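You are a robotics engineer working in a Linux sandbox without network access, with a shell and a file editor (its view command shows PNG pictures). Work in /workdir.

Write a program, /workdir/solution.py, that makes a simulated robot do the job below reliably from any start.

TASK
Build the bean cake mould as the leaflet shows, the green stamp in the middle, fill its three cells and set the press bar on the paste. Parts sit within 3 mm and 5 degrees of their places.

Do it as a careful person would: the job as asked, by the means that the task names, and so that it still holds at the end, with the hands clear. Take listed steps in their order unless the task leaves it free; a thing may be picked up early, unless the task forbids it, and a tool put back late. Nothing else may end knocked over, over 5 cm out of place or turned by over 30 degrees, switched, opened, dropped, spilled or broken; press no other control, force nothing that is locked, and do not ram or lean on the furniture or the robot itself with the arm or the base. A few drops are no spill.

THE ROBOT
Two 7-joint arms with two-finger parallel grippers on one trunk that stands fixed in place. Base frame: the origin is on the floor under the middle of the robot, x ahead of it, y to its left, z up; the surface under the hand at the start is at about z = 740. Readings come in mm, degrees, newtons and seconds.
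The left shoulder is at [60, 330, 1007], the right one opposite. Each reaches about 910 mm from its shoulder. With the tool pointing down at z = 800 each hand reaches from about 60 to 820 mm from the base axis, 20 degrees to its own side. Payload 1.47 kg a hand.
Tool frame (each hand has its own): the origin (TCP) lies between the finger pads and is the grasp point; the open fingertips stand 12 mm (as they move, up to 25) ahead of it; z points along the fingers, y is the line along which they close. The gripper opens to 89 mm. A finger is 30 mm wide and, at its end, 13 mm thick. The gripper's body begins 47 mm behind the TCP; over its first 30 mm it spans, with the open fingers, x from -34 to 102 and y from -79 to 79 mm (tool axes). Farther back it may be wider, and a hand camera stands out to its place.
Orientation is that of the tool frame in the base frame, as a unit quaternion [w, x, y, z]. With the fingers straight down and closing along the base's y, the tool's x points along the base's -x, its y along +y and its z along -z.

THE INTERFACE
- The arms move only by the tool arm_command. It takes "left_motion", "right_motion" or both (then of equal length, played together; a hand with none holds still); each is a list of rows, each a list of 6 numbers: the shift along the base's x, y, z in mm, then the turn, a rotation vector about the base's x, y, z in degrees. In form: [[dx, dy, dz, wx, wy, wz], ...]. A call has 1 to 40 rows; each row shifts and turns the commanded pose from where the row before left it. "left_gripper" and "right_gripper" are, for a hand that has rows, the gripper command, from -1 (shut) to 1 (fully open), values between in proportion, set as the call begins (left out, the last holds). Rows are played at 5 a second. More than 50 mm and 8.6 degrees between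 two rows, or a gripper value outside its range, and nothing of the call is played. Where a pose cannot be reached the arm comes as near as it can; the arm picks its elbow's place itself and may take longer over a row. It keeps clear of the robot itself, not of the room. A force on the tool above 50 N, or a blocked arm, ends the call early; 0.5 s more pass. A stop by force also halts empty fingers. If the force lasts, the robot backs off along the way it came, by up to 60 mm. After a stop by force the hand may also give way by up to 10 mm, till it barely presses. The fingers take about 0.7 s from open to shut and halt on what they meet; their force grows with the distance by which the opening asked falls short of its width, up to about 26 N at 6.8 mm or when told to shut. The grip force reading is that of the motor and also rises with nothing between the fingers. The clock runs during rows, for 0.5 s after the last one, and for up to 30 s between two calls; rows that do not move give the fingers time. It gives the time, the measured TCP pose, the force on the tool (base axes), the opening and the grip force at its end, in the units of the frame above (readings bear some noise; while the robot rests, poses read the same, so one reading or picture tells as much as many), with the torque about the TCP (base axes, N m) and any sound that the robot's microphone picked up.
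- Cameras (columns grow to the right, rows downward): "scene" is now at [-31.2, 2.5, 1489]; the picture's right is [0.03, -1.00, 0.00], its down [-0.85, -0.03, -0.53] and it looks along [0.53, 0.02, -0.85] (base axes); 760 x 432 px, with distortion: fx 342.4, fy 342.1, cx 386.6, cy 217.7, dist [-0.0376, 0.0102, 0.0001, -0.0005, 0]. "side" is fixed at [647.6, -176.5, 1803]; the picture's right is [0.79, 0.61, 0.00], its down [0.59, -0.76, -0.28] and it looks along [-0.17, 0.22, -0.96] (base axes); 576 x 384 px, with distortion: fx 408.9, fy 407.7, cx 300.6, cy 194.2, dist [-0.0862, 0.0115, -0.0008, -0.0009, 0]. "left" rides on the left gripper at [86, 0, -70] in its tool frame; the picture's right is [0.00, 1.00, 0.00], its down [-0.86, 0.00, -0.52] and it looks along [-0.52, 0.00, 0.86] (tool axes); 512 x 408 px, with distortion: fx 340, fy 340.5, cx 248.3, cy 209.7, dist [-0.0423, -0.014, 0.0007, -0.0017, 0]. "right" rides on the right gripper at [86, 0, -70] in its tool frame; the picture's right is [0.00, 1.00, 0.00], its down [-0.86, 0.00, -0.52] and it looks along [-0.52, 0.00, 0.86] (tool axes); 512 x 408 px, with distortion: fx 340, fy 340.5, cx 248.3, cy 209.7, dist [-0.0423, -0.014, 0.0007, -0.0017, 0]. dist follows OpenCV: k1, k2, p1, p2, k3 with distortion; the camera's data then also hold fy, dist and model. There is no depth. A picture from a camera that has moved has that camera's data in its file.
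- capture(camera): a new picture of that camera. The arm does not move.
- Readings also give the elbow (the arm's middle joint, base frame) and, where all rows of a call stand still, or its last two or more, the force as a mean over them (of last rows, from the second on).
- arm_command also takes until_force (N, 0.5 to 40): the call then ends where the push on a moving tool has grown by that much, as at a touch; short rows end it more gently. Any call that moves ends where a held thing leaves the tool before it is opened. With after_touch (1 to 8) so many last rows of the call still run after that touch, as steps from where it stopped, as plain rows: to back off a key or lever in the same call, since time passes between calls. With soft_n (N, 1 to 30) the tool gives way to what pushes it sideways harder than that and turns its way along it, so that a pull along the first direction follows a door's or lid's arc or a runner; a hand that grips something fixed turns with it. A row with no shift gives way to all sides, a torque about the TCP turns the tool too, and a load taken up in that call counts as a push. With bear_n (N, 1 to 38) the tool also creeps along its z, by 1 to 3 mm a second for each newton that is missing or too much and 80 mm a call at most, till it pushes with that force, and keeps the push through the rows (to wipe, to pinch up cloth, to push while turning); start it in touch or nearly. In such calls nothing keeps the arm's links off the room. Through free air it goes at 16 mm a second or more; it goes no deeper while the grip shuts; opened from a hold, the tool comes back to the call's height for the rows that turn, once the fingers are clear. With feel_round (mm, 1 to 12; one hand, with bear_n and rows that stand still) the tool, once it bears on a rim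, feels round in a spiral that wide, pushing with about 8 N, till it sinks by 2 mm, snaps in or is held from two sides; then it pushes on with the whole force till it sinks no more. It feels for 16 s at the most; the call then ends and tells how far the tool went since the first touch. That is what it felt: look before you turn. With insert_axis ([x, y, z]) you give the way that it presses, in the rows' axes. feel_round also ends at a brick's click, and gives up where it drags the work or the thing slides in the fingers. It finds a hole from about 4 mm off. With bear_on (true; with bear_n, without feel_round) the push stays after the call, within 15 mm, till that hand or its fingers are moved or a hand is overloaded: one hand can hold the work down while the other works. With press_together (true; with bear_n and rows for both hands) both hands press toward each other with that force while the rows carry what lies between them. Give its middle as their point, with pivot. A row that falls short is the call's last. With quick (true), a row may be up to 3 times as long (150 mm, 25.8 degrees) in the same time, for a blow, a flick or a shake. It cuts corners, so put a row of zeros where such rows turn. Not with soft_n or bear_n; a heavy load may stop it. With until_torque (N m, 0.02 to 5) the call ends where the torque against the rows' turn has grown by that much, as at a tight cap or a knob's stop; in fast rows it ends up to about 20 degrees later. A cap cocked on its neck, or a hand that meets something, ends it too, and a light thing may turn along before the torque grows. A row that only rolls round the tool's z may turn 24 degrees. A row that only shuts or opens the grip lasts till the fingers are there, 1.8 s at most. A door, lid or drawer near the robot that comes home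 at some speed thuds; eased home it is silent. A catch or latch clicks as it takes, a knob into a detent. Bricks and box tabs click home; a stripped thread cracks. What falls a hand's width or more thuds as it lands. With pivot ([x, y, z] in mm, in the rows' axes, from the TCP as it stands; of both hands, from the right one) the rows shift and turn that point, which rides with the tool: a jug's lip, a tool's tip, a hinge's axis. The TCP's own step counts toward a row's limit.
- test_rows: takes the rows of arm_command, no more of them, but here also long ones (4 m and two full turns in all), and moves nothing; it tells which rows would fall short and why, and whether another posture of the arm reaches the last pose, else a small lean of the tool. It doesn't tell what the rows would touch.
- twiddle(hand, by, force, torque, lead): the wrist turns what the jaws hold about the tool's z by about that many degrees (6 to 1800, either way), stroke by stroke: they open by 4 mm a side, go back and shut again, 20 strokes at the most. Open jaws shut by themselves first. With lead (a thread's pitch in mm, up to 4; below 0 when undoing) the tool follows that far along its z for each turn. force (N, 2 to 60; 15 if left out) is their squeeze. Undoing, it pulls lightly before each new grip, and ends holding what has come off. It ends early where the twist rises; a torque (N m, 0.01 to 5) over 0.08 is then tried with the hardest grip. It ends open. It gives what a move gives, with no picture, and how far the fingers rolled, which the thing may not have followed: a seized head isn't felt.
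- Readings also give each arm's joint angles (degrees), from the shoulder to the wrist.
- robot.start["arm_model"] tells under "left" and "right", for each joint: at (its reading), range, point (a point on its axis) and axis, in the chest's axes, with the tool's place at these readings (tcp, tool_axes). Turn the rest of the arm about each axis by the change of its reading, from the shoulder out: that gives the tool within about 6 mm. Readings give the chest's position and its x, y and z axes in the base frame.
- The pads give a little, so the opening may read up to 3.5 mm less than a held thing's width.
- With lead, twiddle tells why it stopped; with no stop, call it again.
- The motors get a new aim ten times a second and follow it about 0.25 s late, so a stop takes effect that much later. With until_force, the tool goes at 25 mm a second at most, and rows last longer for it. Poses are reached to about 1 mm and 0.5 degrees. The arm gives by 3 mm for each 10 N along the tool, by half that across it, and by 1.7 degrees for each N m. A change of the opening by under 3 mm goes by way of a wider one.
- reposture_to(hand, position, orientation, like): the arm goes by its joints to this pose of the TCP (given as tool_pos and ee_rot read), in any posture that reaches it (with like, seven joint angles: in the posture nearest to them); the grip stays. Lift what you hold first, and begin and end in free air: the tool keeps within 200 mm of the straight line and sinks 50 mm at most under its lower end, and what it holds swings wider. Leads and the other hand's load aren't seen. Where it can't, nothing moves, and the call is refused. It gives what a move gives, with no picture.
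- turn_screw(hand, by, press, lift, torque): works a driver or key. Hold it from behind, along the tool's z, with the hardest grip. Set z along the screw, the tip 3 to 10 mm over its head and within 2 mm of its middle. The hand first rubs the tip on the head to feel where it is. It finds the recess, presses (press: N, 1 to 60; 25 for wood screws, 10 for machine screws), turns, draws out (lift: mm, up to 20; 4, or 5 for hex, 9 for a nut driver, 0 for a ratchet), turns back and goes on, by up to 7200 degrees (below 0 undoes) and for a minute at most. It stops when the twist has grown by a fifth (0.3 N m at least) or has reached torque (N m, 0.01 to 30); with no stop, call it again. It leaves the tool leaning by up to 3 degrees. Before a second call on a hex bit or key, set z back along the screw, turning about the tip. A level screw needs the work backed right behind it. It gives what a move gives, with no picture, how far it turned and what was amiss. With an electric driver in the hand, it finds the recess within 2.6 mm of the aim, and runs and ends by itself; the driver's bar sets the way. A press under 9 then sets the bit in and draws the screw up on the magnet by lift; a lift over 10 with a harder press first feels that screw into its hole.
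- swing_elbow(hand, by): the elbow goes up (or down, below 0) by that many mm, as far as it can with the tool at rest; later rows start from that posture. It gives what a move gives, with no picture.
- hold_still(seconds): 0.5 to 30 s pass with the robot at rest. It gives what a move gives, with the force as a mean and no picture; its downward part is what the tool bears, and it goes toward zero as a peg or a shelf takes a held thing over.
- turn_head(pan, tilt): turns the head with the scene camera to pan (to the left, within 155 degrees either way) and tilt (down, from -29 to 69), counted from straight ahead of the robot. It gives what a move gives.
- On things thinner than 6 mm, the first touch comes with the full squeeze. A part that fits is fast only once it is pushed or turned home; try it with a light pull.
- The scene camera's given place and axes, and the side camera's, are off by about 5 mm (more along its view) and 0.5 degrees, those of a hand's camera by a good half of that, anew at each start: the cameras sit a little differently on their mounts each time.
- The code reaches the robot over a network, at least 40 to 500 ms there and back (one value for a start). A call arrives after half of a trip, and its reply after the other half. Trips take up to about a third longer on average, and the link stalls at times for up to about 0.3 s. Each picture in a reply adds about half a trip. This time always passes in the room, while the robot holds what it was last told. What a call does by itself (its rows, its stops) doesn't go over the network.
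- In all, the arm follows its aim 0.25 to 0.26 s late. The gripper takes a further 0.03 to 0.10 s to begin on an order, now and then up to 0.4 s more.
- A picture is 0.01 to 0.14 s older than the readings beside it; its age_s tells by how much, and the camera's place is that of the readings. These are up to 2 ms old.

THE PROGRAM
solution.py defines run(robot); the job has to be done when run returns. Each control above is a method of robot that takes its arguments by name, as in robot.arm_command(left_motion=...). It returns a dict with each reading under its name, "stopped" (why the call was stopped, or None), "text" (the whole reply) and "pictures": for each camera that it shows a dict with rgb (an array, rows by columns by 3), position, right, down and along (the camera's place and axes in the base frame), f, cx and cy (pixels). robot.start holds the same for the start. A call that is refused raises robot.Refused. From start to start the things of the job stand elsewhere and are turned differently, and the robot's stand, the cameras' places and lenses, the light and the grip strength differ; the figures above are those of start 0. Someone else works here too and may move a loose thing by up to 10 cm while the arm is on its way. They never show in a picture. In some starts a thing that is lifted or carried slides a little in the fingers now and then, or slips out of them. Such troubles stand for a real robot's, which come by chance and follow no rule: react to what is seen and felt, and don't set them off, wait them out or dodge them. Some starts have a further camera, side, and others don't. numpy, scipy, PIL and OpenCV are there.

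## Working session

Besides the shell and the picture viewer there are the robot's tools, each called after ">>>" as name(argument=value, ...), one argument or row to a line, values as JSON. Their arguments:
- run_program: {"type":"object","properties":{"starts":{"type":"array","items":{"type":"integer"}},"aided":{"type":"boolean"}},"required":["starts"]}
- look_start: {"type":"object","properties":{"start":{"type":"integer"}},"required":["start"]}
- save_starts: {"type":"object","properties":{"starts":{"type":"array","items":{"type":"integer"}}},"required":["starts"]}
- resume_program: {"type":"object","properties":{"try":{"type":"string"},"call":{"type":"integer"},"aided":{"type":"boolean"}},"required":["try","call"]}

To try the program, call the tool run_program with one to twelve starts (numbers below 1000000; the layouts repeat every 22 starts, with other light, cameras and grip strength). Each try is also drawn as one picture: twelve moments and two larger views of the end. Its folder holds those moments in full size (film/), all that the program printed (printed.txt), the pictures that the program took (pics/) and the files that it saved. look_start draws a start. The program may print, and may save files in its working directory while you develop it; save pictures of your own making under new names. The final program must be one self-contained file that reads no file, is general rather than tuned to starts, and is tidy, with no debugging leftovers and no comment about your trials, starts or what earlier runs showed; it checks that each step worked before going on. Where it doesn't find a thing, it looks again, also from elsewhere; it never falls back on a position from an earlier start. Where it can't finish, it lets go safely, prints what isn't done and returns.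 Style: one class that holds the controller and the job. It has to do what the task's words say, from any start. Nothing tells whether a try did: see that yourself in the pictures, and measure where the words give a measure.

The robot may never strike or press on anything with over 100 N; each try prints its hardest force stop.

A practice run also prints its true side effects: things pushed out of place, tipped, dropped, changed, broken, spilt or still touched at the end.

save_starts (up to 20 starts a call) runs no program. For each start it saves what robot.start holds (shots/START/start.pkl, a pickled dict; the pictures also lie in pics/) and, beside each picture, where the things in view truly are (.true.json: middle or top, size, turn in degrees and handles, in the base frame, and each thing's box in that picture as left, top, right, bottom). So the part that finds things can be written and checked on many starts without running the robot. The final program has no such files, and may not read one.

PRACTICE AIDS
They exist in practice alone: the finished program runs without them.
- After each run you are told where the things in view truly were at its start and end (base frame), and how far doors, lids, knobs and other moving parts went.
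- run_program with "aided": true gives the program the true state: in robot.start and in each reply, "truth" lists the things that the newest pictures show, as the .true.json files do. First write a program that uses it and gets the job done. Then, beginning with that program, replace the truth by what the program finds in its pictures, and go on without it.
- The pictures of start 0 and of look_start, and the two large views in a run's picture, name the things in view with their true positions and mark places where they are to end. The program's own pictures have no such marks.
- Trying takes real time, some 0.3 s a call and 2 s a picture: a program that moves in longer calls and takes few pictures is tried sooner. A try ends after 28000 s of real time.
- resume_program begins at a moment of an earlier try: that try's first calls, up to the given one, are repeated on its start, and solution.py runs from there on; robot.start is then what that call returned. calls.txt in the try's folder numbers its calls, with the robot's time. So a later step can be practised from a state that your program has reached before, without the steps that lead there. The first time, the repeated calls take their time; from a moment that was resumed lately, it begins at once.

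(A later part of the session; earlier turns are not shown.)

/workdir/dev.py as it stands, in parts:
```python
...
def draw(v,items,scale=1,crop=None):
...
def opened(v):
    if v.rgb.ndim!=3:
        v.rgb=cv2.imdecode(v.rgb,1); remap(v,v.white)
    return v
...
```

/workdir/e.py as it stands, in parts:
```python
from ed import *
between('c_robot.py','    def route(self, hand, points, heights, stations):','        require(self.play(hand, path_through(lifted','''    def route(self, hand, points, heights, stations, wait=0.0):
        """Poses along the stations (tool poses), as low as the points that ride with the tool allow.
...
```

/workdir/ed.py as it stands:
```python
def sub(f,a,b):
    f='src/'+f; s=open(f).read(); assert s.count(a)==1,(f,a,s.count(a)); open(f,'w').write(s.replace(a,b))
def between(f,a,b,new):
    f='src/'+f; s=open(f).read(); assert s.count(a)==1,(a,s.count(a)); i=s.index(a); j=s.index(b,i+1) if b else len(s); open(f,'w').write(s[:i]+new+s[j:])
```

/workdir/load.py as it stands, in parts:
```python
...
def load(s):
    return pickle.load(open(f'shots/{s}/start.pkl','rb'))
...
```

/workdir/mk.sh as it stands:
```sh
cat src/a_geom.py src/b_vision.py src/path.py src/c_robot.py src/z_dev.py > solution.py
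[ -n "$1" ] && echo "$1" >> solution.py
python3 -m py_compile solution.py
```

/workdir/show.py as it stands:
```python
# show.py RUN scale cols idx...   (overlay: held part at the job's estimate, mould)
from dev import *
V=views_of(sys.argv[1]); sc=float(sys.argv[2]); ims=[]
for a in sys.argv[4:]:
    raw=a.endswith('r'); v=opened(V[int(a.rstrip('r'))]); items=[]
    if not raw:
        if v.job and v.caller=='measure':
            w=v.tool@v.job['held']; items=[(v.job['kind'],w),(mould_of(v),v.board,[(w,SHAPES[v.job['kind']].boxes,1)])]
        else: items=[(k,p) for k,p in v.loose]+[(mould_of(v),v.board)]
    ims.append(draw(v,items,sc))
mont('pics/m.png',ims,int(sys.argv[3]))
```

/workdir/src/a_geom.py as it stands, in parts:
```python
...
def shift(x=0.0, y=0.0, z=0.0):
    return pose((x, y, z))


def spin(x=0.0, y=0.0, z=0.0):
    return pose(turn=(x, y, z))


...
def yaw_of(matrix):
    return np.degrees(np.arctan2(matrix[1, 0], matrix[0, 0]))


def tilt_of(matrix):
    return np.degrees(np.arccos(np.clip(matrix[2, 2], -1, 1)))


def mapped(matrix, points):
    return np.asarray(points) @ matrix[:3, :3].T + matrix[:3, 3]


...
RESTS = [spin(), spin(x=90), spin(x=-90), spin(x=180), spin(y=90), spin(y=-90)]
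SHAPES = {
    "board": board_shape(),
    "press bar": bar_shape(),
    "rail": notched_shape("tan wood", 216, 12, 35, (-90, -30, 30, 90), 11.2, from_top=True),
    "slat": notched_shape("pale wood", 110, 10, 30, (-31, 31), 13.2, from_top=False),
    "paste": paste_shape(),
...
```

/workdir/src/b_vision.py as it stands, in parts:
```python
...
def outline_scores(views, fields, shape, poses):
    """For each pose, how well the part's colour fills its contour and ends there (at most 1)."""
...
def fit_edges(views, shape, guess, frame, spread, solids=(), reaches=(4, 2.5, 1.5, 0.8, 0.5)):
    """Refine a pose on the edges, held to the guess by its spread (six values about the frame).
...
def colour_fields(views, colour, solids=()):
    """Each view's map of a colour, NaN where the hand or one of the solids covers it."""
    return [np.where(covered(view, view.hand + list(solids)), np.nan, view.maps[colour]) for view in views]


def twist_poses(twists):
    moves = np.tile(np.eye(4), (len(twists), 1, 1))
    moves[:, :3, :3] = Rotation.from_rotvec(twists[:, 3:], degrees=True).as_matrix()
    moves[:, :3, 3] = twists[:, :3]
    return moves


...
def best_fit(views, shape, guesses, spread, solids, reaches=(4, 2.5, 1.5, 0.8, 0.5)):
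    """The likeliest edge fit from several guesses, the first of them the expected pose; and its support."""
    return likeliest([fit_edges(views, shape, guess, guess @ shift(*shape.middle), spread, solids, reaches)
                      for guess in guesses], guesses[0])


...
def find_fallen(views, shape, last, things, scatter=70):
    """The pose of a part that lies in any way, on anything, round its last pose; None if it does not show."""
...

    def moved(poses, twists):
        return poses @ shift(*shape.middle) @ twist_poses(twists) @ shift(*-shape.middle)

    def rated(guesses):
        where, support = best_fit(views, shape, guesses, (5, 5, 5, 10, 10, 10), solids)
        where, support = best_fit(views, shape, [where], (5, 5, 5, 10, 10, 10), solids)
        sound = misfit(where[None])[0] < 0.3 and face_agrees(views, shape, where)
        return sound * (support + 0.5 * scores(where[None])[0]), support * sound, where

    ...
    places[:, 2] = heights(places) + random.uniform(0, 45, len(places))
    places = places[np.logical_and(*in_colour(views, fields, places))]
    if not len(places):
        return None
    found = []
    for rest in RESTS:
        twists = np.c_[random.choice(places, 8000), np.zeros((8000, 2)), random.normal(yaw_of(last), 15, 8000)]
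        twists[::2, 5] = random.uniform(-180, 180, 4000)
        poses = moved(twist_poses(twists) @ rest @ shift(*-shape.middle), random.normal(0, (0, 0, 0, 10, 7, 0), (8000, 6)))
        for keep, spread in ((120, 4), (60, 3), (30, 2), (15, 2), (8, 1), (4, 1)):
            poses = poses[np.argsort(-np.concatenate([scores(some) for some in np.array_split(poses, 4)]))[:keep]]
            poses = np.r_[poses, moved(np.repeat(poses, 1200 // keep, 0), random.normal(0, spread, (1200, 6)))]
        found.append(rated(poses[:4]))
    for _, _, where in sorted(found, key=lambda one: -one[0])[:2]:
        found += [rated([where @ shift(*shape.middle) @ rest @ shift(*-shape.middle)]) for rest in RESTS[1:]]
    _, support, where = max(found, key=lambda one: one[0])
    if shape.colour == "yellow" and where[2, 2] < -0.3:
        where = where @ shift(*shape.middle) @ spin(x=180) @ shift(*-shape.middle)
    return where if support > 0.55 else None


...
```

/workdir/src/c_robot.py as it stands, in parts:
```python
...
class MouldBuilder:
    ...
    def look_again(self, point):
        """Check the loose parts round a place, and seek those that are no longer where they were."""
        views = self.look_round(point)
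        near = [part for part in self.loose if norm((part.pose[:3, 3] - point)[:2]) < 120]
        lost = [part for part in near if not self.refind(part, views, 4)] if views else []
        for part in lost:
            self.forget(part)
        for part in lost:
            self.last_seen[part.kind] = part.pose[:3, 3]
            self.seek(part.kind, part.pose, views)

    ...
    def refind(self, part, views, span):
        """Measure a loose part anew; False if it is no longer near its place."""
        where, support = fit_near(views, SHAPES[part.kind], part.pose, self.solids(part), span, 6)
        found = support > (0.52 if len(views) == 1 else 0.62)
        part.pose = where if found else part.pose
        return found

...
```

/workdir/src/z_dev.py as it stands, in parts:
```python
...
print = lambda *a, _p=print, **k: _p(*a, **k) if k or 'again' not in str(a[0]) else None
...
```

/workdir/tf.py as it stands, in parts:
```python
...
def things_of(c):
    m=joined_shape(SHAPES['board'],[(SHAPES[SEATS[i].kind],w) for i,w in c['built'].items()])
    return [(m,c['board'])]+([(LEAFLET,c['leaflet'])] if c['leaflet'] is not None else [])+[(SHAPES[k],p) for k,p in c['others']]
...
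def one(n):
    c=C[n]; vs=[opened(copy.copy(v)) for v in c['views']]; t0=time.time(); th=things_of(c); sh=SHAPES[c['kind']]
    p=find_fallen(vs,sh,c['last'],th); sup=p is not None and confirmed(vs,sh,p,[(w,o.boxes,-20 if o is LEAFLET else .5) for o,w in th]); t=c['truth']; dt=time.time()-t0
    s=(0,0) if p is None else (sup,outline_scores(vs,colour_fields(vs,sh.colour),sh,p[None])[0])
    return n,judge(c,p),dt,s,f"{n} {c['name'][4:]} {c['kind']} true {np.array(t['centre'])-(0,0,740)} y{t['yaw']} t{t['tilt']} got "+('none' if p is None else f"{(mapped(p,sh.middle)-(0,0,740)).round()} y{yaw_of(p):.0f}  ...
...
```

```bash
cd /workdir && cp -r src src_bak4 && cat ed.py && python3 - <<'E'
from ed import *
sub('c_robot.py','''        lost = [part for part in near if not self.refind(part, views, 4)] if views else []
''','''        lost = [part for part in near if views and (tilt_of(part.pose) > 5 or not self.refind(part, views, 4))]
''')
sub('c_robot.py','''"""Check the loose parts round a place, and seek those that are no longer where they were."""''','''"""Check the loose parts round a place; seek those that have fallen over or are no longer where they were."""''')
sub('b_vision.py','''        found += [rated([where @ shift(*shape.middle) @ rest @ shift(*-shape.middle)]) for rest in RESTS[1:]]
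''','''        found += [rated([where @ shift(*shape.middle) @ turn @ shift(*-shape.middle)])
                  for turn in RESTS[1:] + [spin(x=-22), spin(x=22)]]
''')
E
cat tf.py; cat mkcases.py
```

```text
def sub(f,a,b):
    f='src/'+f; s=open(f).read(); assert s.count(a)==1,(f,a,s.count(a)); open(f,'w').write(s.replace(a,b))
def between(f,a,b,new):
    f='src/'+f; s=open(f).read(); assert s.count(a)==1,(a,s.count(a)); i=s.index(a); j=s.index(b,i+1) if b else len(s); open(f,'w').write(s[:i]+new+s[j:])
from dev import *
import copy
from multiprocessing import Pool
C=pickle.load(open('cases.pkl','rb'))
def things_of(c):
    m=joined_shape(SHAPES['board'],[(SHAPES[SEATS[i].kind],w) for i,w in c['built'].items()])
    return [(m,c['board'])]+([(LEAFLET,c['leaflet'])] if c['leaflet'] is not None else [])+[(SHAPES[k],p) for k,p in c['others']]
def judge(c,p):
    t=c['truth']
    if p is None: return False
    e=mapped(p,SHAPES[c['kind']].middle)-t['centre']; dt=abs(tilt_of(p)-t['tilt'])
    if c['kind']=='paste': dt=min(dt,abs(180-tilt_of(p)-t['tilt']))
    return norm(e)<(9.5 if 'bar' in c['kind'] else 4) and dt<5
def one(n):
    c=C[n]; vs=[opened(copy.copy(v)) for v in c['views']]; t0=time.time(); th=things_of(c); sh=SHAPES[c['kind']]
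    p=find_fallen(vs,sh,c['last'],th); sup=p is not None and confirmed(vs,sh,p,[(w,o.boxes,-20 if o is LEAFLET else .5) for o,w in th]); t=c['truth']; dt=time.time()-t0
    s=(0,0) if p is None else (sup,outline_scores(vs,colour_fields(vs,sh.colour),sh,p[None])[0])
    return n,judge(c,p),dt,s,f"{n} {c['name'][4:]} {c['kind']} true {np.array(t['centre'])-(0,0,740)} y{t['yaw']} t{t['tilt']} got "+('none' if p is None else f"{(mapped(p,sh.middle)-(0,0,740)).round()} y{yaw_of(p):.0f} t{tilt_of(p):.0f} sup {s[0]:.2f} col {s[1]:.2f}")
if __name__=='__main__':
    idx=[int(a) for a in sys.argv[1:] if a.isdigit()] or [n for n,c in enumerate(C) if len(sys.argv)<2 or any(a in c['kind'] for a in sys.argv[1:])]
    with Pool(2) as P: R=P.map(one,idx,1)
    for n,ok,dt,s,l in R:
        if not ok or s[0]<0.75: print('ok ' if ok else 'BAD',l)
    print(sum(r[1] for r in R),'of',len(R),'mean time',np.mean([r[2] for r in R]).round(1))
from dev import *
import os,re
cases=pickle.load(open('cases.pkl','rb')) if os.path.exists('cases.pkl') else []
for d in sorted(glob.glob('runs/'+sys.argv[1])):
    run=os.path.basename(d); V=views_of(run); seen=[]
    print(run,[(t['tilt']) for t in V[-1].truth if 'paste block' in t['name']])
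    for l in open(d+'/log.txt'):
        m=re.match(r'\s*FOUND #\d+ v(\d+)',l)
        if not m: continue
        j=int(m[1]); i=j
        while V[i-1].caller=='look_from' and j-i<2: i-=1
        vs=V[i:j+1]; v=vs[0]; kind=v.job['kind']; board=V[min(j+1,len(V)-1)].board
        if v.caller!='look_from': continue
        # true things of this kind; known ones are those that match a noted pose
        T={tuple(t['centre']):t for w in vs for t in w.truth if NAMES.get(t['name'])==kind}.values()
        others=[(k,p) for k,p in v.loose]
        me=[n for n,(k,p) in enumerate(others) if k==kind]
        n=min(me,key=lambda n:norm((others[n][1]-v.job['pose'])[:3,3])); last=others.pop(n)[1]
        known=[mapped(p,SHAPES[k].middle) for k,p in others if k==kind]+[mapped(board@w,SHAPES[kind].middle) for q,w in v.built.items() if SEATS[q].kind==kind]
        T=[t for t in T if all(norm(np.array(t['centre'])-c)>12 for c in known)]
        if not T: continue
        t=min(T,key=lambda t:norm(np.array(t['centre'])[:2]-last[:2,3]))
        if any(norm(np.array(t['centre'])-c)<3 and k==kind for k,c in seen): continue
        seen.append((kind,np.array(t['centre'])))
        cases=[c for c in cases if c['name']!=f'{run}:{j}']
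        cases.append(dict(name=f'{run}:{j}',views=vs,kind=kind,last=last,others=others,board=board,built=v.built,leaflet=v.leaflet,truth=t))
pickle.dump(cases,open('cases.pkl','wb')); print(len(cases))
```

```bash
cd /workdir && export OMP_NUM_THREADS=1 && sh mk.sh && python3 mkcases.py '020_start51' && python3 - <<'E'
import pickle
C=pickle.load(open('cases.pkl','rb'))
idx=[(n,c['name'],c['kind'],c['truth']['tilt']) for n,c in enumerate(C) if c['name'].startswith('020')]
print(idx)
E
cat dev.py | head -30
```

```text
020_start51 [0, 0, 0]
76
[(66, '020_start51:37', 'black stamp', 0), (67, '020_start51:46', 'rail', 90), (68, '020_start51:63', 'rail', 0), (69, '020_start51:106', 'slat', 100), (70, '020_start51:113', 'slat', 104), (71, '020_start51:128', 'slat', 106), (72, '020_start51:134', 'slat', 105), (73, '020_start51:154', 'paste', 0), (74, '020_start51:169', 'paste', 0), (75, '020_start51:183', 'paste', 0)]
import pickle,glob,sys,time,numpy as np,cv2
np.set_printoptions(precision=2,suppress=True,linewidth=200)
exec(''.join(open('/workdir/src/'+f).read() for f in ('a_geom.py','b_vision.py','path.py')),globals())
from mont import mont
import load
NAMES={'mould board':'board','mould rail':'rail','cross slat':'slat','flower stamp':'red stamp','ring stamp':'green stamp','lattice stamp':'black stamp','bean paste block':'paste','press bar':'press bar'}
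LEAFLET_BOXES=LEAFLET.boxes
def remap(v,white=None):
    v.rgb=v.rgb.astype(np.float32)
    w=white_of(v.rgb)
    if w is None: w=white
    d=(v.given[2,3]-TABLE_Z-15)/max(0.5,-v.given[2,2])
    v.maps=colour_maps(v.rgb,w,v.focal[0]/max(d,100)); v.white=w
    return v
def survey(s):
    d=glob.glob(f'/workdir/runs/00[678]_start{s}')[0]
    views,T,b=pickle.load(open(d+'/views.pkl','rb'))
    views={k:remap(v,np.full(3,180.)) for k,v in views.items() if v is not None}
    TT={}
    for t in T+load.truth(s): TT[t['name'],tuple(np.round(t['centre'],0))]=t
    return views,list(TT.values()),b
def tpose(t):
    c=np.array(t['centre'],float); c[2]-=t['size'][2]/2
    return pose(c,(0,0,t['yaw']))
def draw(v,items,scale=1,crop=None):
    im=cv2.resize(np.clip(v.rgb,0,255).astype(np.uint8)[:,:,::-1],None,fx=scale,fy=scale,interpolation=cv2.INTER_CUBIC)
    allp=[]
    for shape,w,*rest in items:
        if isinstance(shape,str): shape=SHAPES[shape]
        p,*_=visible_edges(v,shape,w,v.hand+(rest[0] if rest else []))
```

```bash
cd /workdir && export OMP_NUM_THREADS=1 && time python3 tf.py 66 67 68 69 70 71 72 73 74 75
```

```text
BAD 69 start51:106 slat true [448.   7.  36.] y-151.0 t100 got [446.   7.  38.] y30 t77 sup 1.00 col 0.73
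9 of 10 mean time 25.8
real	2m15.584s
user	4m11.812s
sys	0m1.279s
```

```bash
cd /workdir && export OMP_NUM_THREADS=1 && cat > t28.py <<'E'
from tf import *
c=C[69]; vs=[opened(copy.copy(v)) for v in c['views']]; th=things_of(c); sh=SHAPES[c['kind']]
p=find_fallen(vs,sh,c['last'],th)
solids=[(w,o.boxes,-0.5) for o,w in th]
fields=colour_fields(vs,sh.colour)
print(c['truth'])
P=[]
for a in (0,-10,-20,-30,10,20,30,45,-45):
    g=p@shift(*sh.middle)@spin(x=a)@shift(*-sh.middle)
    w,s=best_fit(vs,sh,[g],(5,5,5,10,10,10),solids); w,s=best_fit(vs,sh,[w],(5,5,5,10,10,10),solids)
    print(a,mapped(w,sh.middle)-(0,0,740),round(yaw_of(w)),round(tilt_of(w)),round(s,2),outline_scores(vs,fields,sh,w[None]), [round(fit_edges([v], sh, w, w, [0.01] * 6, solids, [0.7])[1],2) for v in vs])
    P.append(w)
ims=[draw(v,[(sh,p)],3,crop=True) for v in vs]
print([i.shape for i in ims])
h=max(i.shape[0] for i in ims)
cv2.imwrite('pics/m.png',np.hstack([np.pad(i,((0,h-i.shape[0]),(0,0),(0,0))) for i in ims]))
E
sed -n 30,50p dev.py; python3 t28.py
```

```text
        p,*_=visible_edges(v,shape,w,v.hand+(rest[0] if rest else []))
        if not len(p): continue
        px=(project(v,mapped(inv(v.pose)@w,p))[0]+0.5)*scale-0.5
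        allp.append(px)
        for q in px: cv2.circle(im,tuple(np.round(q).astype(int)),0 if scale<3 else 1,(0,255,0) if shape.colour!='green' else (0,0,255),-1)
    if crop and allp:
        p=allp[0]; lo=np.maximum(p.min(0)-crop,0).astype(int); hi=(p.max(0)+crop).astype(int)
        im=im[lo[1]:hi[1],lo[0]:hi[0]]
    return im[::-1,::-1].copy()
def views_of(run):
    out=[]
    with open(glob.glob(f'/workdir/runs/{run}')[0]+'/views.pkl','rb') as f:
        while True:
            try: out.append(pickle.load(f))
            except EOFError: return out
def opened(v):
    if v.rgb.ndim!=3:
        v.rgb=cv2.imdecode(v.rgb,1); remap(v,v.white)
    return v
def mould_of(v):
    return joined_shape(SHAPES['board'],[(SHAPES[SEATS[i].kind],w) for i,w in v.built.items()])
{'name': 'cross slat', 'centre': [448.0, 7.0, 776.0], 'size': [110.0, 10.0, 30.0], 'yaw': -151.0, 'tilt': 100, 'foot_top_z': [740.0, 812.0]}
0 [447.59   7.59  35.76] 29 100 0.96 [0.85] [np.float64(1.0), np.float64(0.96), np.float64(0.93)]
-10 [447.59   7.59  35.76] 29 100 0.96 [0.85] [np.float64(1.0), np.float64(0.96), np.float64(0.92)]
-20 [447.59   7.59  35.76] 29 100 0.96 [0.85] [np.float64(1.0), np.float64(0.96), np.float64(0.92)]
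-30 [447.59   7.59  35.76] 29 100 0.96 [0.85] [np.float64(1.0), np.float64(0.96), np.float64(0.92)]
10 [447.58   7.59  35.76] 29 100 0.96 [0.85] [np.float64(1.0), np.float64(0.97), np.float64(0.91)]
20 [447.58   7.59  35.76] 29 100 0.96 [0.85] [np.float64(1.0), np.float64(0.97), np.float64(0.93)]
30 [447.59   7.59  35.76] 29 100 0.96 [0.85] [np.float64(1.0), np.float64(0.97), np.float64(0.93)]
45 [447.78   4.38  37.24] 29 60 0.41 [0.59] [np.float64(0.13), np.float64(0.39), np.float64(0.74)]
-45 [447.59   7.59  35.76] 29 100 0.96 [0.85] [np.float64(1.0), np.float64(0.96), np.float64(0.93)]
[(412, 263, 3), (179, 345, 3), (325, 339, 3)]
```

```bash
cd /workdir && export OMP_NUM_THREADS=1 && python3 - <<'E'
from ed import *
between('b_vision.py','''    for _, _, where in sorted(found, key=lambda one: -one[0])[:2]:''','''    return where if support > 0.55 else None''','''    for count, turns in ((2, RESTS[1:]), (1, [spin(x=roll) for roll in (0, -20, 20)])):
        for _, _, where in sorted(found, key=lambda one: -one[0])[:count]:
            found += [rated([turned(where, turn)]) for turn in turns]
    _, support, where = max(found, key=lambda one: one[0])
    if shape.colour == "yellow" and where[2, 2] < -0.3:
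        where = turned(where, spin(x=180))
''')
sub('b_vision.py','''    def moved(poses, twists):
        return poses @ shift(*shape.middle) @ twist_poses(twists) @ shift(*-shape.middle)
''','''    def turned(poses, turns):
        return poses @ shift(*shape.middle) @ turns @ shift(*-shape.middle)
''')
sub('b_vision.py','''        poses = moved(twist_poses(twists) @ rest @ shift(*-shape.middle), random.normal(0, (0, 0, 0, 10, 7, 0), (8000, 6)))
''','''        leans = twist_poses(random.normal(0, (0, 0, 0, 10, 7, 0), (8000, 6)))
        poses = turned(twist_poses(twists) @ rest @ shift(*-shape.middle), leans)
''')
sub('b_vision.py','''            poses = np.r_[poses, moved(np.repeat(poses, 1200 // keep, 0), random.normal(0, spread, (1200, 6)))]
''','''            nudges = twist_poses(random.normal(0, spread, (1200, 6)))
            poses = np.r_[poses, turned(np.repeat(poses, 1200 // keep, 0), nudges)]
''')
E
sh mk.sh && (nohup python3 tf.py > o1.txt 2>&1 &) ; sleep 5; echo started
```

```text
started
```

>>> run_program(
  starts=[52,48,53,54,55,56],
  aided=true,
)

```text
start 52: the program ran to its end; ended at 830 s after 300 calls; force stops 0; side effects: none; picture: runs/021_start52/film.png
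truly, at the start (base frame, mm): mould board middle [521.0, 24.0, 796.0], turned -92.0 degrees; mould rail middle [468.0, 313.0, 757.0], turned -103.0 degrees; mould rail middle [529.0, 378.0, 757.0], turned -94.0 degrees; cross slat middle [829.0, 399.0, 755.0], turned 171.0 degrees; cross slat middle [650.0, 383.0, 755.0], turned -104.0 degrees; cross slat middle [691.0, 174.0, 755.0], turned 172.0 degrees; cross slat middle [712.0, 246.0, 755.0], turned 179.0 degrees; flower stamp middle [483.0, -296.0, 748.0], turned -175.0 degrees; ring stamp middle [489.0, -192.0, 748.0], turned -14.0 degrees; lattice stamp middle [491.0, -376.0, 748.0], turned 176.0 degrees; bean paste block middle [705.0, -386.0, 757.0], turned 40.0 degrees; bean paste block middle [827.0, -259.0, 757.0], turned 25.0 degrees; bean paste block middle [742.0, -237.0, 757.0], turned -167.0 degrees; press bar middle [702.0, -1.0, 765.0], turned -95.0 degrees; paste tray middle [609.0, -270.0, 744.0], turned -90.0 degrees
truly, at the end (base frame, mm): mould board middle [521.0, 24.0, 796.0], turned -92.0 degrees; mould rail middle [468.0, 313.0, 757.0], turned -103.0 degrees; mould rail middle [529.0, 378.0, 757.0], turned -94.0 degrees; cross slat middle [829.0, 399.0, 755.0], turned 171.0 degrees; cross slat middle [650.0, 383.0, 755.0], turned -104.0 degrees; cross slat middle [691.0, 174.0, 755.0], turned 172.0 degrees; cross slat middle [712.0, 246.0, 755.0], turned 179.0 degrees; flower stamp middle [483.0, -296.0, 748.0], turned -175.0 degrees; ring stamp middle [641.0, -115.0, 748.0], turned -166.0 degrees; lattice stamp middle [491.0, -376.0, 748.0], turned 176.0 degrees; bean paste block middle [705.0, -386.0, 757.0], turned 40.0 degrees; bean paste block middle [827.0, -259.0, 757.0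], turned 25.0 degrees; bean paste block middle [742.0, -237.0, 757.0], turned -167.0 degrees; press bar middle [703.0, -1.0, 765.0], turned -94.0 degrees; ribbed tin middle [524.0, -630.0, 759.0], turned -90.0 degrees
Stopped because the green stamp could not be seated. Not seated: green stamp, red stamp, black stamp, rail, rail, slat, slat, slat, slat, paste, paste, paste, press bar.

start 48: the program ran to its end; ended at 1004 s after 443 calls; force stops 0; side effects: none; picture: runs/021_start48/film.png
truly, at the start (base frame, mm): mould board middle [552.0, 32.0, 796.0], turned -96.0 degrees; mould rail middle [494.0, 360.0, 757.0], turned -95.0 degrees; mould rail middle [533.0, 332.0, 757.0], turned -90.0 degrees; cross slat middle [854.0, 301.0, 755.0], turned 121.0 degrees; cross slat middle [438.0, 303.0, 755.0], turned -76.0 degrees; cross slat middle [611.0, 298.0, 755.0], turned -23.0 degrees; cross slat middle [745.0, 364.0, 755.0], turned -42.0 degrees; flower stamp middle [468.0, -389.0, 748.0], turned -176.0 degrees; ring stamp middle [734.0, -249.0, 748.0], turned -100.0 degrees; lattice stamp middle [497.0, -242.0, 748.0], turned 65.0 degrees; bean paste block middle [609.0, -314.0, 761.0], turned -172.0 degrees; bean paste block middle [486.0, -317.0, 757.0], turned -24.0 degrees; bean paste block middle [743.0, -364.0, 757.0], turned 151.0 degrees; press bar middle [714.0, 114.0, 765.0], turned -99.0 degrees; paste tray middle [609.0, -270.0, 744.0], turned -90.0 degrees
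truly, at the end (base frame, mm): mould board middle [549.0, 33.0, 796.0], turned -96.0 degrees; mould rail middle [581.0, 30.0, 778.0], turned -96.0 degrees; mould rail middle [519.0, 36.0, 778.0], turned -96.0 degrees; cross slat middle [546.0, 3.0, 781.0], turned -6.0 degrees; cross slat middle [559.0, 122.0, 781.0], turned 174.0 degrees; cross slat middle [540.0, -57.0, 781.0], turned 174.0 degrees; cross slat middle [553.0, 62.0, 781.0], turned -6.0 degrees; flower stamp middle [556.0, 93.0, 769.0], turned -96.0 degrees; ring stamp middle [550.0, 32.0, 769.0], turned -96.0 degrees; lattice stamp middle [543.0, -27.0, 769.0], turned 84.0 degrees; bean paste block middle [543.0, -28.0, 793.0], turned -96.0 degrees; bean paste block middle [555.0, 93.0, 793.0], turned -7.0 degrees; bean paste block middle [550.0, 32.0, 793.0], turned 174.0 degrees; press bar middle [549.0, 33.0, 835.0], turned -96.0 degrees; ribbed tin middle [524.0, -630.0, 759.0], turned -90.0 degrees

start 53: the program ran to its end; ended at 927 s after 424 calls; force stops 0; side effects: none; picture: runs/021_start53/film.png
truly, at the start (base frame, mm): mould board middle [578.0, -67.0, 796.0], turned -95.0 degrees; mould rail middle [477.0, 263.0, 757.0], turned -73.0 degrees; mould rail middle [544.0, 230.0, 757.0], turned -90.0 degrees; cross slat middle [664.0, 346.0, 755.0], turned 110.0 degrees; cross slat middle [803.0, 216.0, 755.0], turned -15.0 degrees; cross slat middle [642.0, 242.0, 755.0], turned 5.0 degrees; cross slat middle [787.0, 321.0, 755.0], turned 105.0 degrees; flower stamp middle [504.0, -506.0, 748.0], turned -159.0 degrees; ring stamp middle [507.0, -295.0, 748.0], turned -75.0 degrees; lattice stamp middle [490.0, -429.0, 748.0], turned 119.0 degrees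; bean paste block middle [728.0, -269.0, 757.0], turned 142.0 degrees; bean paste block middle [766.0, -425.0, 757.0], turned 125.0 degrees; bean paste block middle [600.0, -386.0, 761.0], turned 117.0 degrees; press bar middle [714.0, -26.0, 765.0], turned 90.0 degrees; paste tray middle [609.0, -370.0, 744.0], turned -90.0 degrees
truly, at the end (base frame, mm): mould board middle [578.0, -68.0, 796.0], turned -95.0 degrees; mould rail middle [608.0, -71.0, 778.0], turned -95.0 degrees; mould rail middle [546.0, -65.0, 778.0], turned -95.0 degrees; cross slat middle [569.0, -158.0, 781.0], turned -5.0 degrees; cross slat middle [579.0, -39.0, 781.0], turned -5.0 degrees; cross slat middle [585.0, 21.0, 781.0], turned -5.0 degrees; cross slat middle [574.0, -98.0, 781.0], turned -5.0 degrees; flower stamp middle [583.0, -8.0, 769.0], turned -95.0 degrees; ring stamp middle [577.0, -68.0, 769.0], turned -95.0 degrees; lattice stamp middle [573.0, -128.0, 769.0], turned 175.0 degrees; bean paste block middle [578.0, -68.0, 793.0], turned 175.0 degrees; bean paste block middle [572.0, -128.0, 793.0], turned 174.0 degrees; bean paste block middle [584.0, -7.0, 793.0], turned 175.0 degrees; press bar middle [577.0, -67.0, 835.0], turned 85.0 degrees; bean dumpling pack middle [504.0, 705.0, 749.0], turned -86.0 degrees; ribbed tin middle [524.0, -730.0, 759.0], turned -90.0 degrees

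start 54: the program ran to its end; ended at 983 s after 465 calls; force stops 0; side effects: none; picture: runs/021_start54/film.png
truly, at the start (base frame, mm): mould board middle [623.0, -23.0, 796.0], turned -95.0 degrees; mould rail middle [508.0, 57.0, 757.0], turned -90.0 degrees; mould rail middle [570.0, 283.0, 757.0], turned -104.0 degrees; cross slat middle [659.0, 348.0, 755.0], turned 115.0 degrees; cross slat middle [832.0, 298.0, 755.0], turned 54.0 degrees; cross slat middle [497.0, 373.0, 755.0], turned 96.0 degrees; cross slat middle [760.0, 472.0, 755.0], turned 111.0 degrees; flower stamp middle [513.0, -411.0, 748.0], turned 2.0 degrees; ring stamp middle [532.0, -237.0, 748.0], turned 164.0 degrees; lattice stamp middle [529.0, -325.0, 748.0], turned -110.0 degrees; bean paste block middle [840.0, -312.0, 757.0], turned -110.0 degrees; bean paste block middle [512.0, -484.0, 757.0], turned 131.0 degrees; bean paste block middle [647.0, -257.0, 761.0], turned 165.0 degrees; press bar middle [765.0, -100.0, 765.0], turned -95.0 degrees; paste tray middle [638.0, -318.0, 744.0], turned -88.0 degrees
truly, at the end (base frame, mm): mould board middle [620.0, -24.0, 796.0], turned -95.0 degrees; mould rail middle [651.0, -27.0, 778.0], turned -95.0 degrees; mould rail middle [589.0, -21.0, 778.0], turned -95.0 degrees; cross slat middle [612.0, -113.0, 781.0], turned -5.0 degrees; cross slat middle [617.0, -54.0, 781.0], turned -5.0 degrees; cross slat middle [628.0, 66.0, 781.0], turned -5.0 degrees; cross slat middle [623.0, 6.0, 781.0], turned -5.0 degrees; flower stamp middle [626.0, 35.0, 769.0], turned -5.0 degrees; ring stamp middle [621.0, -24.0, 769.0], turned 175.0 degrees; lattice stamp middle [615.0, -84.0, 769.0], turned -95.0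 degrees; bean paste block middle [614.0, -83.0, 793.0], turned -5.0 degrees; bean paste block middle [621.0, -24.0, 793.0], turned 175.0 degrees; bean paste block middle [627.0, 37.0, 793.0], turned 175.0 degrees; press bar middle [620.0, -24.0, 835.0], turned -95.0 degrees; ribbed tin middle [574.0, -680.0, 759.0], turned -90.0 degrees

start 55: the program ran to its end; ended at 1052 s after 470 calls; force stops 0; side effects: none; picture: runs/021_start55/film.png
truly, at the start (base frame, mm): mould board middle [479.0, 1.0, 796.0], turned -98.0 degrees; mould rail middle [400.0, 322.0, 757.0], turned -85.0 degrees; mould rail middle [465.0, 402.0, 757.0], turned 89.0 degrees; cross slat middle [689.0, 311.0, 755.0], turned -87.0 degrees; cross slat middle [519.0, 290.0, 755.0], turned 92.0 degrees; cross slat middle [634.0, 431.0, 755.0], turned -35.0 degrees; cross slat middle [684.0, 180.0, 755.0], turned 12.0 degrees; flower stamp middle [463.0, -444.0, 748.0], turned 143.0 degrees; ring stamp middle [461.0, -228.0, 748.0], turned -78.0 degrees; lattice stamp middle [430.0, -351.0, 748.0], turned 38.0 degrees; bean paste block middle [696.0, -264.0, 757.0], turned 129.0 degrees; bean paste block middle [572.0, -396.0, 761.0], turned -175.0 degrees; bean paste block middle [651.0, -347.0, 757.0], turned 52.0 degrees; press bar middle [699.0, -64.0, 765.0], turned -90.0 degrees; paste tray middle [559.0, -320.0, 744.0], turned -90.0 degrees
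truly, at the end (base frame, mm): mould board middle [477.0, -3.0, 796.0], turned -98.0 degrees; mould rail middle [508.0, -8.0, 778.0], turned -98.0 degrees; mould rail middle [446.0, 2.0, 778.0], turned 82.0 degrees; cross slat middle [464.0, -92.0, 781.0], turned 171.0 degrees; cross slat middle [473.0, -33.0, 781.0], turned -9.0 degrees; cross slat middle [482.0, 27.0, 781.0], turned -9.0 degrees; cross slat middle [490.0, 87.0, 781.0], turned -9.0 degrees; flower stamp middle [486.0, 56.0, 769.0], turned 172.0 degrees; ring stamp middle [478.0, -3.0, 769.0], turned -98.0 degrees; lattice stamp middle [469.0, -62.0, 769.0], turned 82.0 degrees; bean paste block middle [478.0, -2.0, 793.0], turned 172.0 degrees; bean paste block middle [469.0, -63.0, 793.0], turned -98.0 degrees; bean paste block middle [486.0, 56.0, 793.0], turned 82.0 degrees; press bar middle [477.0, -4.0, 835.0], turned -98.0 degrees; ribbed tin middle [474.0, -680.0, 759.0], turned -90.0 degrees; bean dumpling pack middle [454.0, 755.0, 749.0], turned -86.0 degrees

start 56: the program ran to its end; ended at 1009 s after 486 calls; force stops 0; side effects: none; picture: runs/021_start56/film.png
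truly, at the start (base frame, mm): mould board middle [567.0, -65.0, 796.0], turned -90.0 degrees; mould rail middle [426.0, 241.0, 757.0], turned -91.0 degrees; mould rail middle [585.0, 212.0, 757.0], turned -91.0 degrees; cross slat middle [739.0, 132.0, 755.0], turned 178.0 degrees; cross slat middle [677.0, 209.0, 755.0], turned 162.0 degrees; cross slat middle [542.0, 391.0, 755.0], turned -48.0 degrees; cross slat middle [516.0, 169.0, 755.0], turned 107.0 degrees; flower stamp middle [441.0, -476.0, 748.0], turned -164.0 degrees; ring stamp middle [504.0, -269.0, 748.0], turned 23.0 degrees; lattice stamp middle [473.0, -406.0, 748.0], turned -91.0 degrees; bean paste block middle [616.0, -340.0, 761.0], turned -69.0 degrees; bean paste block middle [707.0, -262.0, 757.0], turned 97.0 degrees; bean paste block middle [814.0, -411.0, 757.0], turned -26.0 degrees; press bar middle [721.0, -31.0, 765.0], turned -87.0 degrees; paste tray middle [603.0, -395.0, 744.0], turned -93.0 degrees
truly, at the end (base frame, mm): mould board middle [564.0, -66.0, 796.0], turned -90.0 degrees; mould rail middle [595.0, -66.0, 778.0], turned -90.0 degrees; mould rail middle [533.0, -66.0, 778.0], turned -90.0 degrees; cross slat middle [564.0, -96.0, 781.0], turned -180.0 degrees; cross slat middle [564.0, -36.0, 781.0], turned -180.0 degrees; cross slat middle [564.0, 24.0, 781.0], turned -180.0 degrees; cross slat middle [564.0, -156.0, 781.0], turned 0.0 degrees; flower stamp middle [564.0, -7.0, 769.0], turned -90.0 degrees; ring stamp middle [564.0, -67.0, 769.0], turned 0.0 degrees; lattice stamp middle [564.0, -126.0, 769.0], turned -90.0 degrees; bean paste block middle [565.0, -7.0, 793.0], turned 0.0 degrees; bean paste block middle [564.0, -66.0, 793.0], turned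 90.0 degrees; bean paste block middle [565.0, -127.0, 793.0], turned -89.0 degrees; press bar middle [564.0, -67.0, 835.0], turned -90.0 degrees; bean dumpling pack middle [504.0, 705.0, 749.0], turned -86.0 degrees; ribbed tin middle [524.0, -730.0, 759.0], turned -90.0 degrees
```

```bash
cd /workdir && cat o1.txt; python3 sm.py '021*' | cut -c1-1500; head -60 runs/021_start52/log.txt | cut -c1-220
```

```text
021_start48 g redRv22: SLIDE(v26 1,5,-1) ok; b r r s slatLv68/l30: SLIDE(v73 -1,3,-2) ok; s s p p p pressLv124: <not lifted v127 last 713 113 61 board 96 -153> [v130 715 114 25 t0] pressLv130: <#428 arm_command: left hand out of reach, approached as far as the arm can: row 1 (row 1: the arm can't take that pose from this posture; short by 0.0 mm and 3.0 degrees)> ok; 

021_start52 greenRv14: <no longer there v16 last 489 -192 -0 board -217 25> [v19 461 -180 8 t0] greenRv19: <not carried over v22 last 587 -78 60 board -100 -70> [v25 641 -115 8 t180] <RESCUE handover 25s> greenRv25/l180: <the hand met something v27 last 642 -116 15 board -135 -125> [v30 641 -115 8 t180] <RESCUE handover 24s> greenRv30/l180: <the hand met something v32 last 641 -116 15 board -135 -125> [v35 641 -115 8 t180] <RESCUE handover 25s> greenRv35/l180: <the hand met something v37 last 642 -116 15 board -135 -125> [v40 641 -115 8 t180] <RESCUE handover 19s> greenRv40/l180: <the hand met something v42 last 642 -116 15 board -136 -125> [v45 641 -115 8 t180] <RESCUE handover 27s> greenRv45/l180: <the hand met something v47 last 642 -116 15 board -136 -125> [v50 641 -115 8 t180] <RESCUE handover 23s> greenRv50/l180: <the hand met something v52 last 641 -116 15 board -136 -125> [v55 641 -115 8 t180] <RESCUE handover 24s> greenRv55/l180: <the hand met something v57 last 642 -116 15 board -136 -125>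 [v60 641 -115 8 t180] <RESCUE handover 17s> greenRv60/l180: <the hand met something v62 last 642 -116 15 board -135 -125> [v65 641 -115 8 t180] <RESCUE handover 19s> greenRv65/l180: <the hand met something v67 last 642 -116 15 board -135 -125> [v70 641 -115 8 t180] <RESCUE handover 19s> greenRv70/l180: <the hand met something v72 last 641 -116 15 board -136 -125> [v75 641 -115 8 t180] <UNFINISHED> 

021_start53 g r b r r s s s s p p p p 

021_start54 g r b r r s s s s p p pasteRv121/l16: <no longer there v123 last 841 -311 -1 board -267 -246> [v126 792 -351 17 t0] p pressRv138/l20: SLIDE(v145 -3,4,2) ok; 

021_start55 g redRv23: bsup0.44@v31 ok; b r railLv51: SLIDE(v55 -0,4,0) SLIDE(v56 0,5,-0) ok; s slatLv70/l24: SLIDE(v75 -0,2,-1) ok; s s pasteRv97: <no longer there v99 last 696 -264 -1 board -226 -255> [v102 717 -328 17 t0] pasteRv102: <not lifted v105 last 717 -327 61 board -284 -285> [v108 715 -329 17 t0] p p p p 

021_start56 g r b r r s s s s p p pasteRv116/l16/c-8: sup0.53@v120 sup0.68@v121 SLIDE(v122 6,-2,-8) sup0.65@v124 sup0.69@v126 sup0.67@v127 SLIDE(v128 -3,2,9) SLIDE(v129 4,-1,-14) <it does not go in v129 last 566 -120 43 board -53 -1> [v133 705 -265 17 t0] p p 

survey #56 v14 board 521.2 23.5 740.0 -0.0 0.0 88.0 missing [] leaflet 809 35 740 0 0 0
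TAKE green stamp right #56 v14 t=81 at 489 -193 740 76 cost 0.4 tilt 0 cant 0 cam 166 tool tilt 0
  refind True 0.2 0.3 -0.0 0.1 sup 0.88
  refind False -0.0 0.0 0.0 -0.0 sup 0.22
  SETBACK it is no longer there #62 v16 last 489 -192 -0 board -217 25
  recheck True -0.5 -0.2 0.1 0.2 sup 0.96
  recheck False -0.0 0.0 0.0 -0.0 sup 0.23
  FOUND #74 v19 461 -181 10 yaw 82 tilt 1 true 461 -180 8 yaw -8 tilt 0
TAKE green stamp right #74 v19 t=133 at 461 -181 740 82 cost 0.6 tilt 0 cant 0 cam -8 tool tilt 1
  refind True -0.1 -0.2 -0.1 -0.1 sup 0.69
  refind True -0.1 0.3 -0.1 0.1 sup 0.70
  refind True -0.0 -0.6 -0.1 -0.2 sup 0.95
  took True #82 v22 open 46.7 held -0.8 0.0 0.5 0.0 0.0 0.0
  #85 arm_command: stopped in row 16 (right hand): the held thing left the tool; the commanded pose is now the measured one
  SETBACK it was not carried over #85 v22 last 587 -78 60 board -100 -70
  recheck False -0.0 0.0 0.0 -0.0 sup 0.13
  FOUND #97 v25 641 -116 5 yaw 104 tilt 180 true 641 -115 8 yaw -166 tilt 180
 RESCUE handover 25s
TAKE green stamp right #97 v25 t=197 at 641 -116 755 -0 cost 0.0 tilt 180 cant 0 cam 14 tool tilt 0
  refind True -0.0 0.6 0.0 -0.1 sup 0.77
  refind True 0.0 0.3 0.0 0.1 sup 1.00
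  SETBACK the hand met something #103 v27 last 642 -116 15 board -135 -125
  FOUND #116 v30 641 -116 5 yaw 104 tilt 180 true 641 -115 8 yaw -166 tilt 180
 RESCUE handover 24s
TAKE green stamp right #116 v30 t=257 at 641 -116 755 -0 cost 0.0 tilt 180 cant 0 cam 14 tool tilt 0
  refind True -0.3 -0.3 0.0 -0.2 sup 0.78
  refind True 0.2 0.2 0.0 0.1 sup 1.00
  SETBACK the hand met something #123 v32 last 641 -116 15 board -135 -125
  FOUND #136 v35 641 -116 5 yaw 104 tilt 179 true 641 -115 8 yaw -166 tilt 180
 RESCUE handover 25s
TAKE green stamp right #136 v35 t=318 at 642 -116 755 0 cost 0.0 tilt 180 cant 0 cam 14 tool tilt 1
  refind True -0.1 -0.2 0.0 -0.2 sup 0.88
  refind True 0.1 0.7 0.0 0.1 sup 0.99
  SETBACK the hand met something #143 v37 last 642 -116 15 board -135 -125
  FOUND #156 v40 641 -116 6 yaw 14 tilt 180 true 641 -115 8 yaw -166 tilt 180
 RESCUE handover 19s
TAKE green stamp right #156 v40 t=378 at 641 -116 755 0 cost 0.0 tilt 180 cant 0 cam 14 tool tilt 0
  refind True -0.0 0.1 0.0 0.0 sup 0.81
  refind True 0.3 -0.0 0.0 -0.2 sup 0.99
  SETBACK the hand met something #163 v42 last 642 -116 15 board -136 -125
  FOUND #176 v45 641 -116 5 yaw 14 tilt 180 true 641 -115 8 yaw -166 tilt 180
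 RESCUE handover 27s
TAKE green stamp right #176 v45 t=439 at 641 -116 755 0 cost 0.0 tilt 180 cant 0 cam 14 tool tilt 0
  refind True -0.1 0.2 0.0 -0.1 sup 0.77
  refind True 0.6 0.2 0.0 -0.0 sup 0.97
  SETBACK the hand met something #183 v47 last 642 -116 15 board -136 -125
  FOUND #196 v50 641 -116 5 yaw 14 tilt 180 true 641 -115 8 yaw -166 tilt 180
 RESCUE handover 23s
TAKE green stamp right #196 v50 t=499 at 641 -116 755 0 cost 0.0 tilt 180 cant 0 cam 14 tool tilt 0
  refind True 0.2 0.3 0.0 -0.2 sup 0.78
  refind True -0.1 -0.1 0.0 0.0 sup 0.99
  SETBACK the hand met something #203 v52 last 641 -116 15 board -136 -125
  FOUND #216 v55 641 -116 5 yaw -76 tilt 180 true 641 -115 8 yaw -166 tilt 180
 RESCUE handover 24s
TAKE green stamp right #216 v55 t=560 at 641 -116 755 -0 cost 0.0 tilt 180 cant 0 cam 14 tool tilt 0
  refind True 0.3 -0.0 0.0 -0.2 sup 0.78
  refind True 0.0 -0.3 0.0 -0.0 sup 0.96
  SETBACK the hand met something #223 v57 last 642 -116 15 board -136 -125
  FOUND #236 v60 641 -116 5 yaw -166 tilt 180 true 641 -115 8 yaw -166 tilt 180
 RESCUE handover 17s
```

View /workdir/runs/021_start52/film.png

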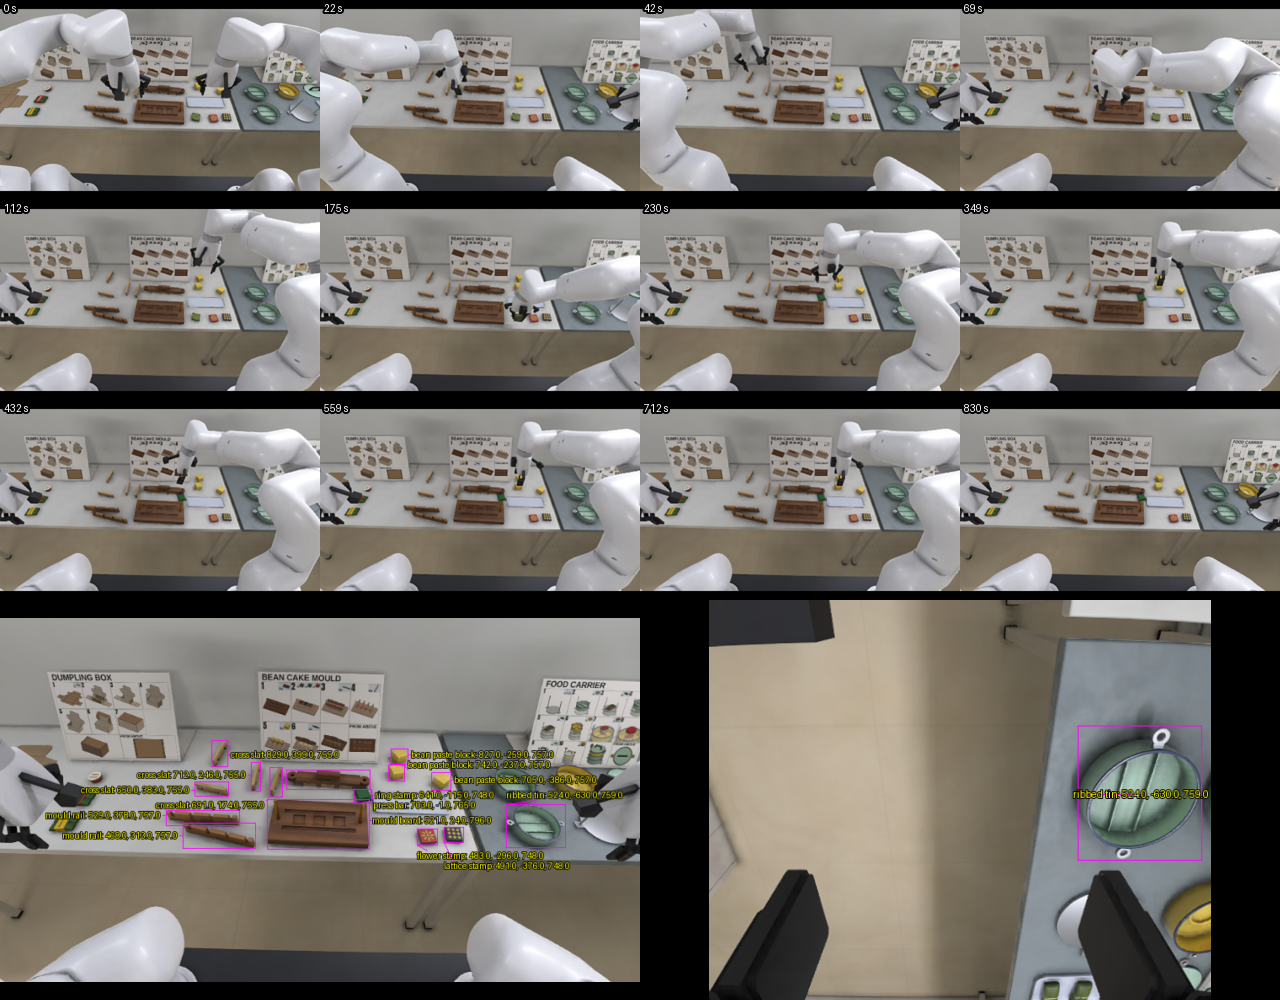

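```bash
cd /workdir && sed -n '96,106p' runs/021_start52/calls.txt | cut -c1-600; ls runs/021_start52 | head; python3 show.py 021_start52 2 3 25 26 27; cat o1.txt; ps aux | grep tf.py | head -3
```

```text
96 197.2 s arm_command
97 197.3 s capture
98 230.0 s reposture_to
99 232.2 s arm_command
100 232.2 s capture
101 234.8 s arm_command
102 235.0 s capture
103 237.4 s arm_command
104 238.6 s arm_command
105 239.7 s arm_command
106 241.8 s arm_command
brief.txt
calls.txt
film
film.png
log.txt
pics
printed.txt
solution.py
views.pkl
```

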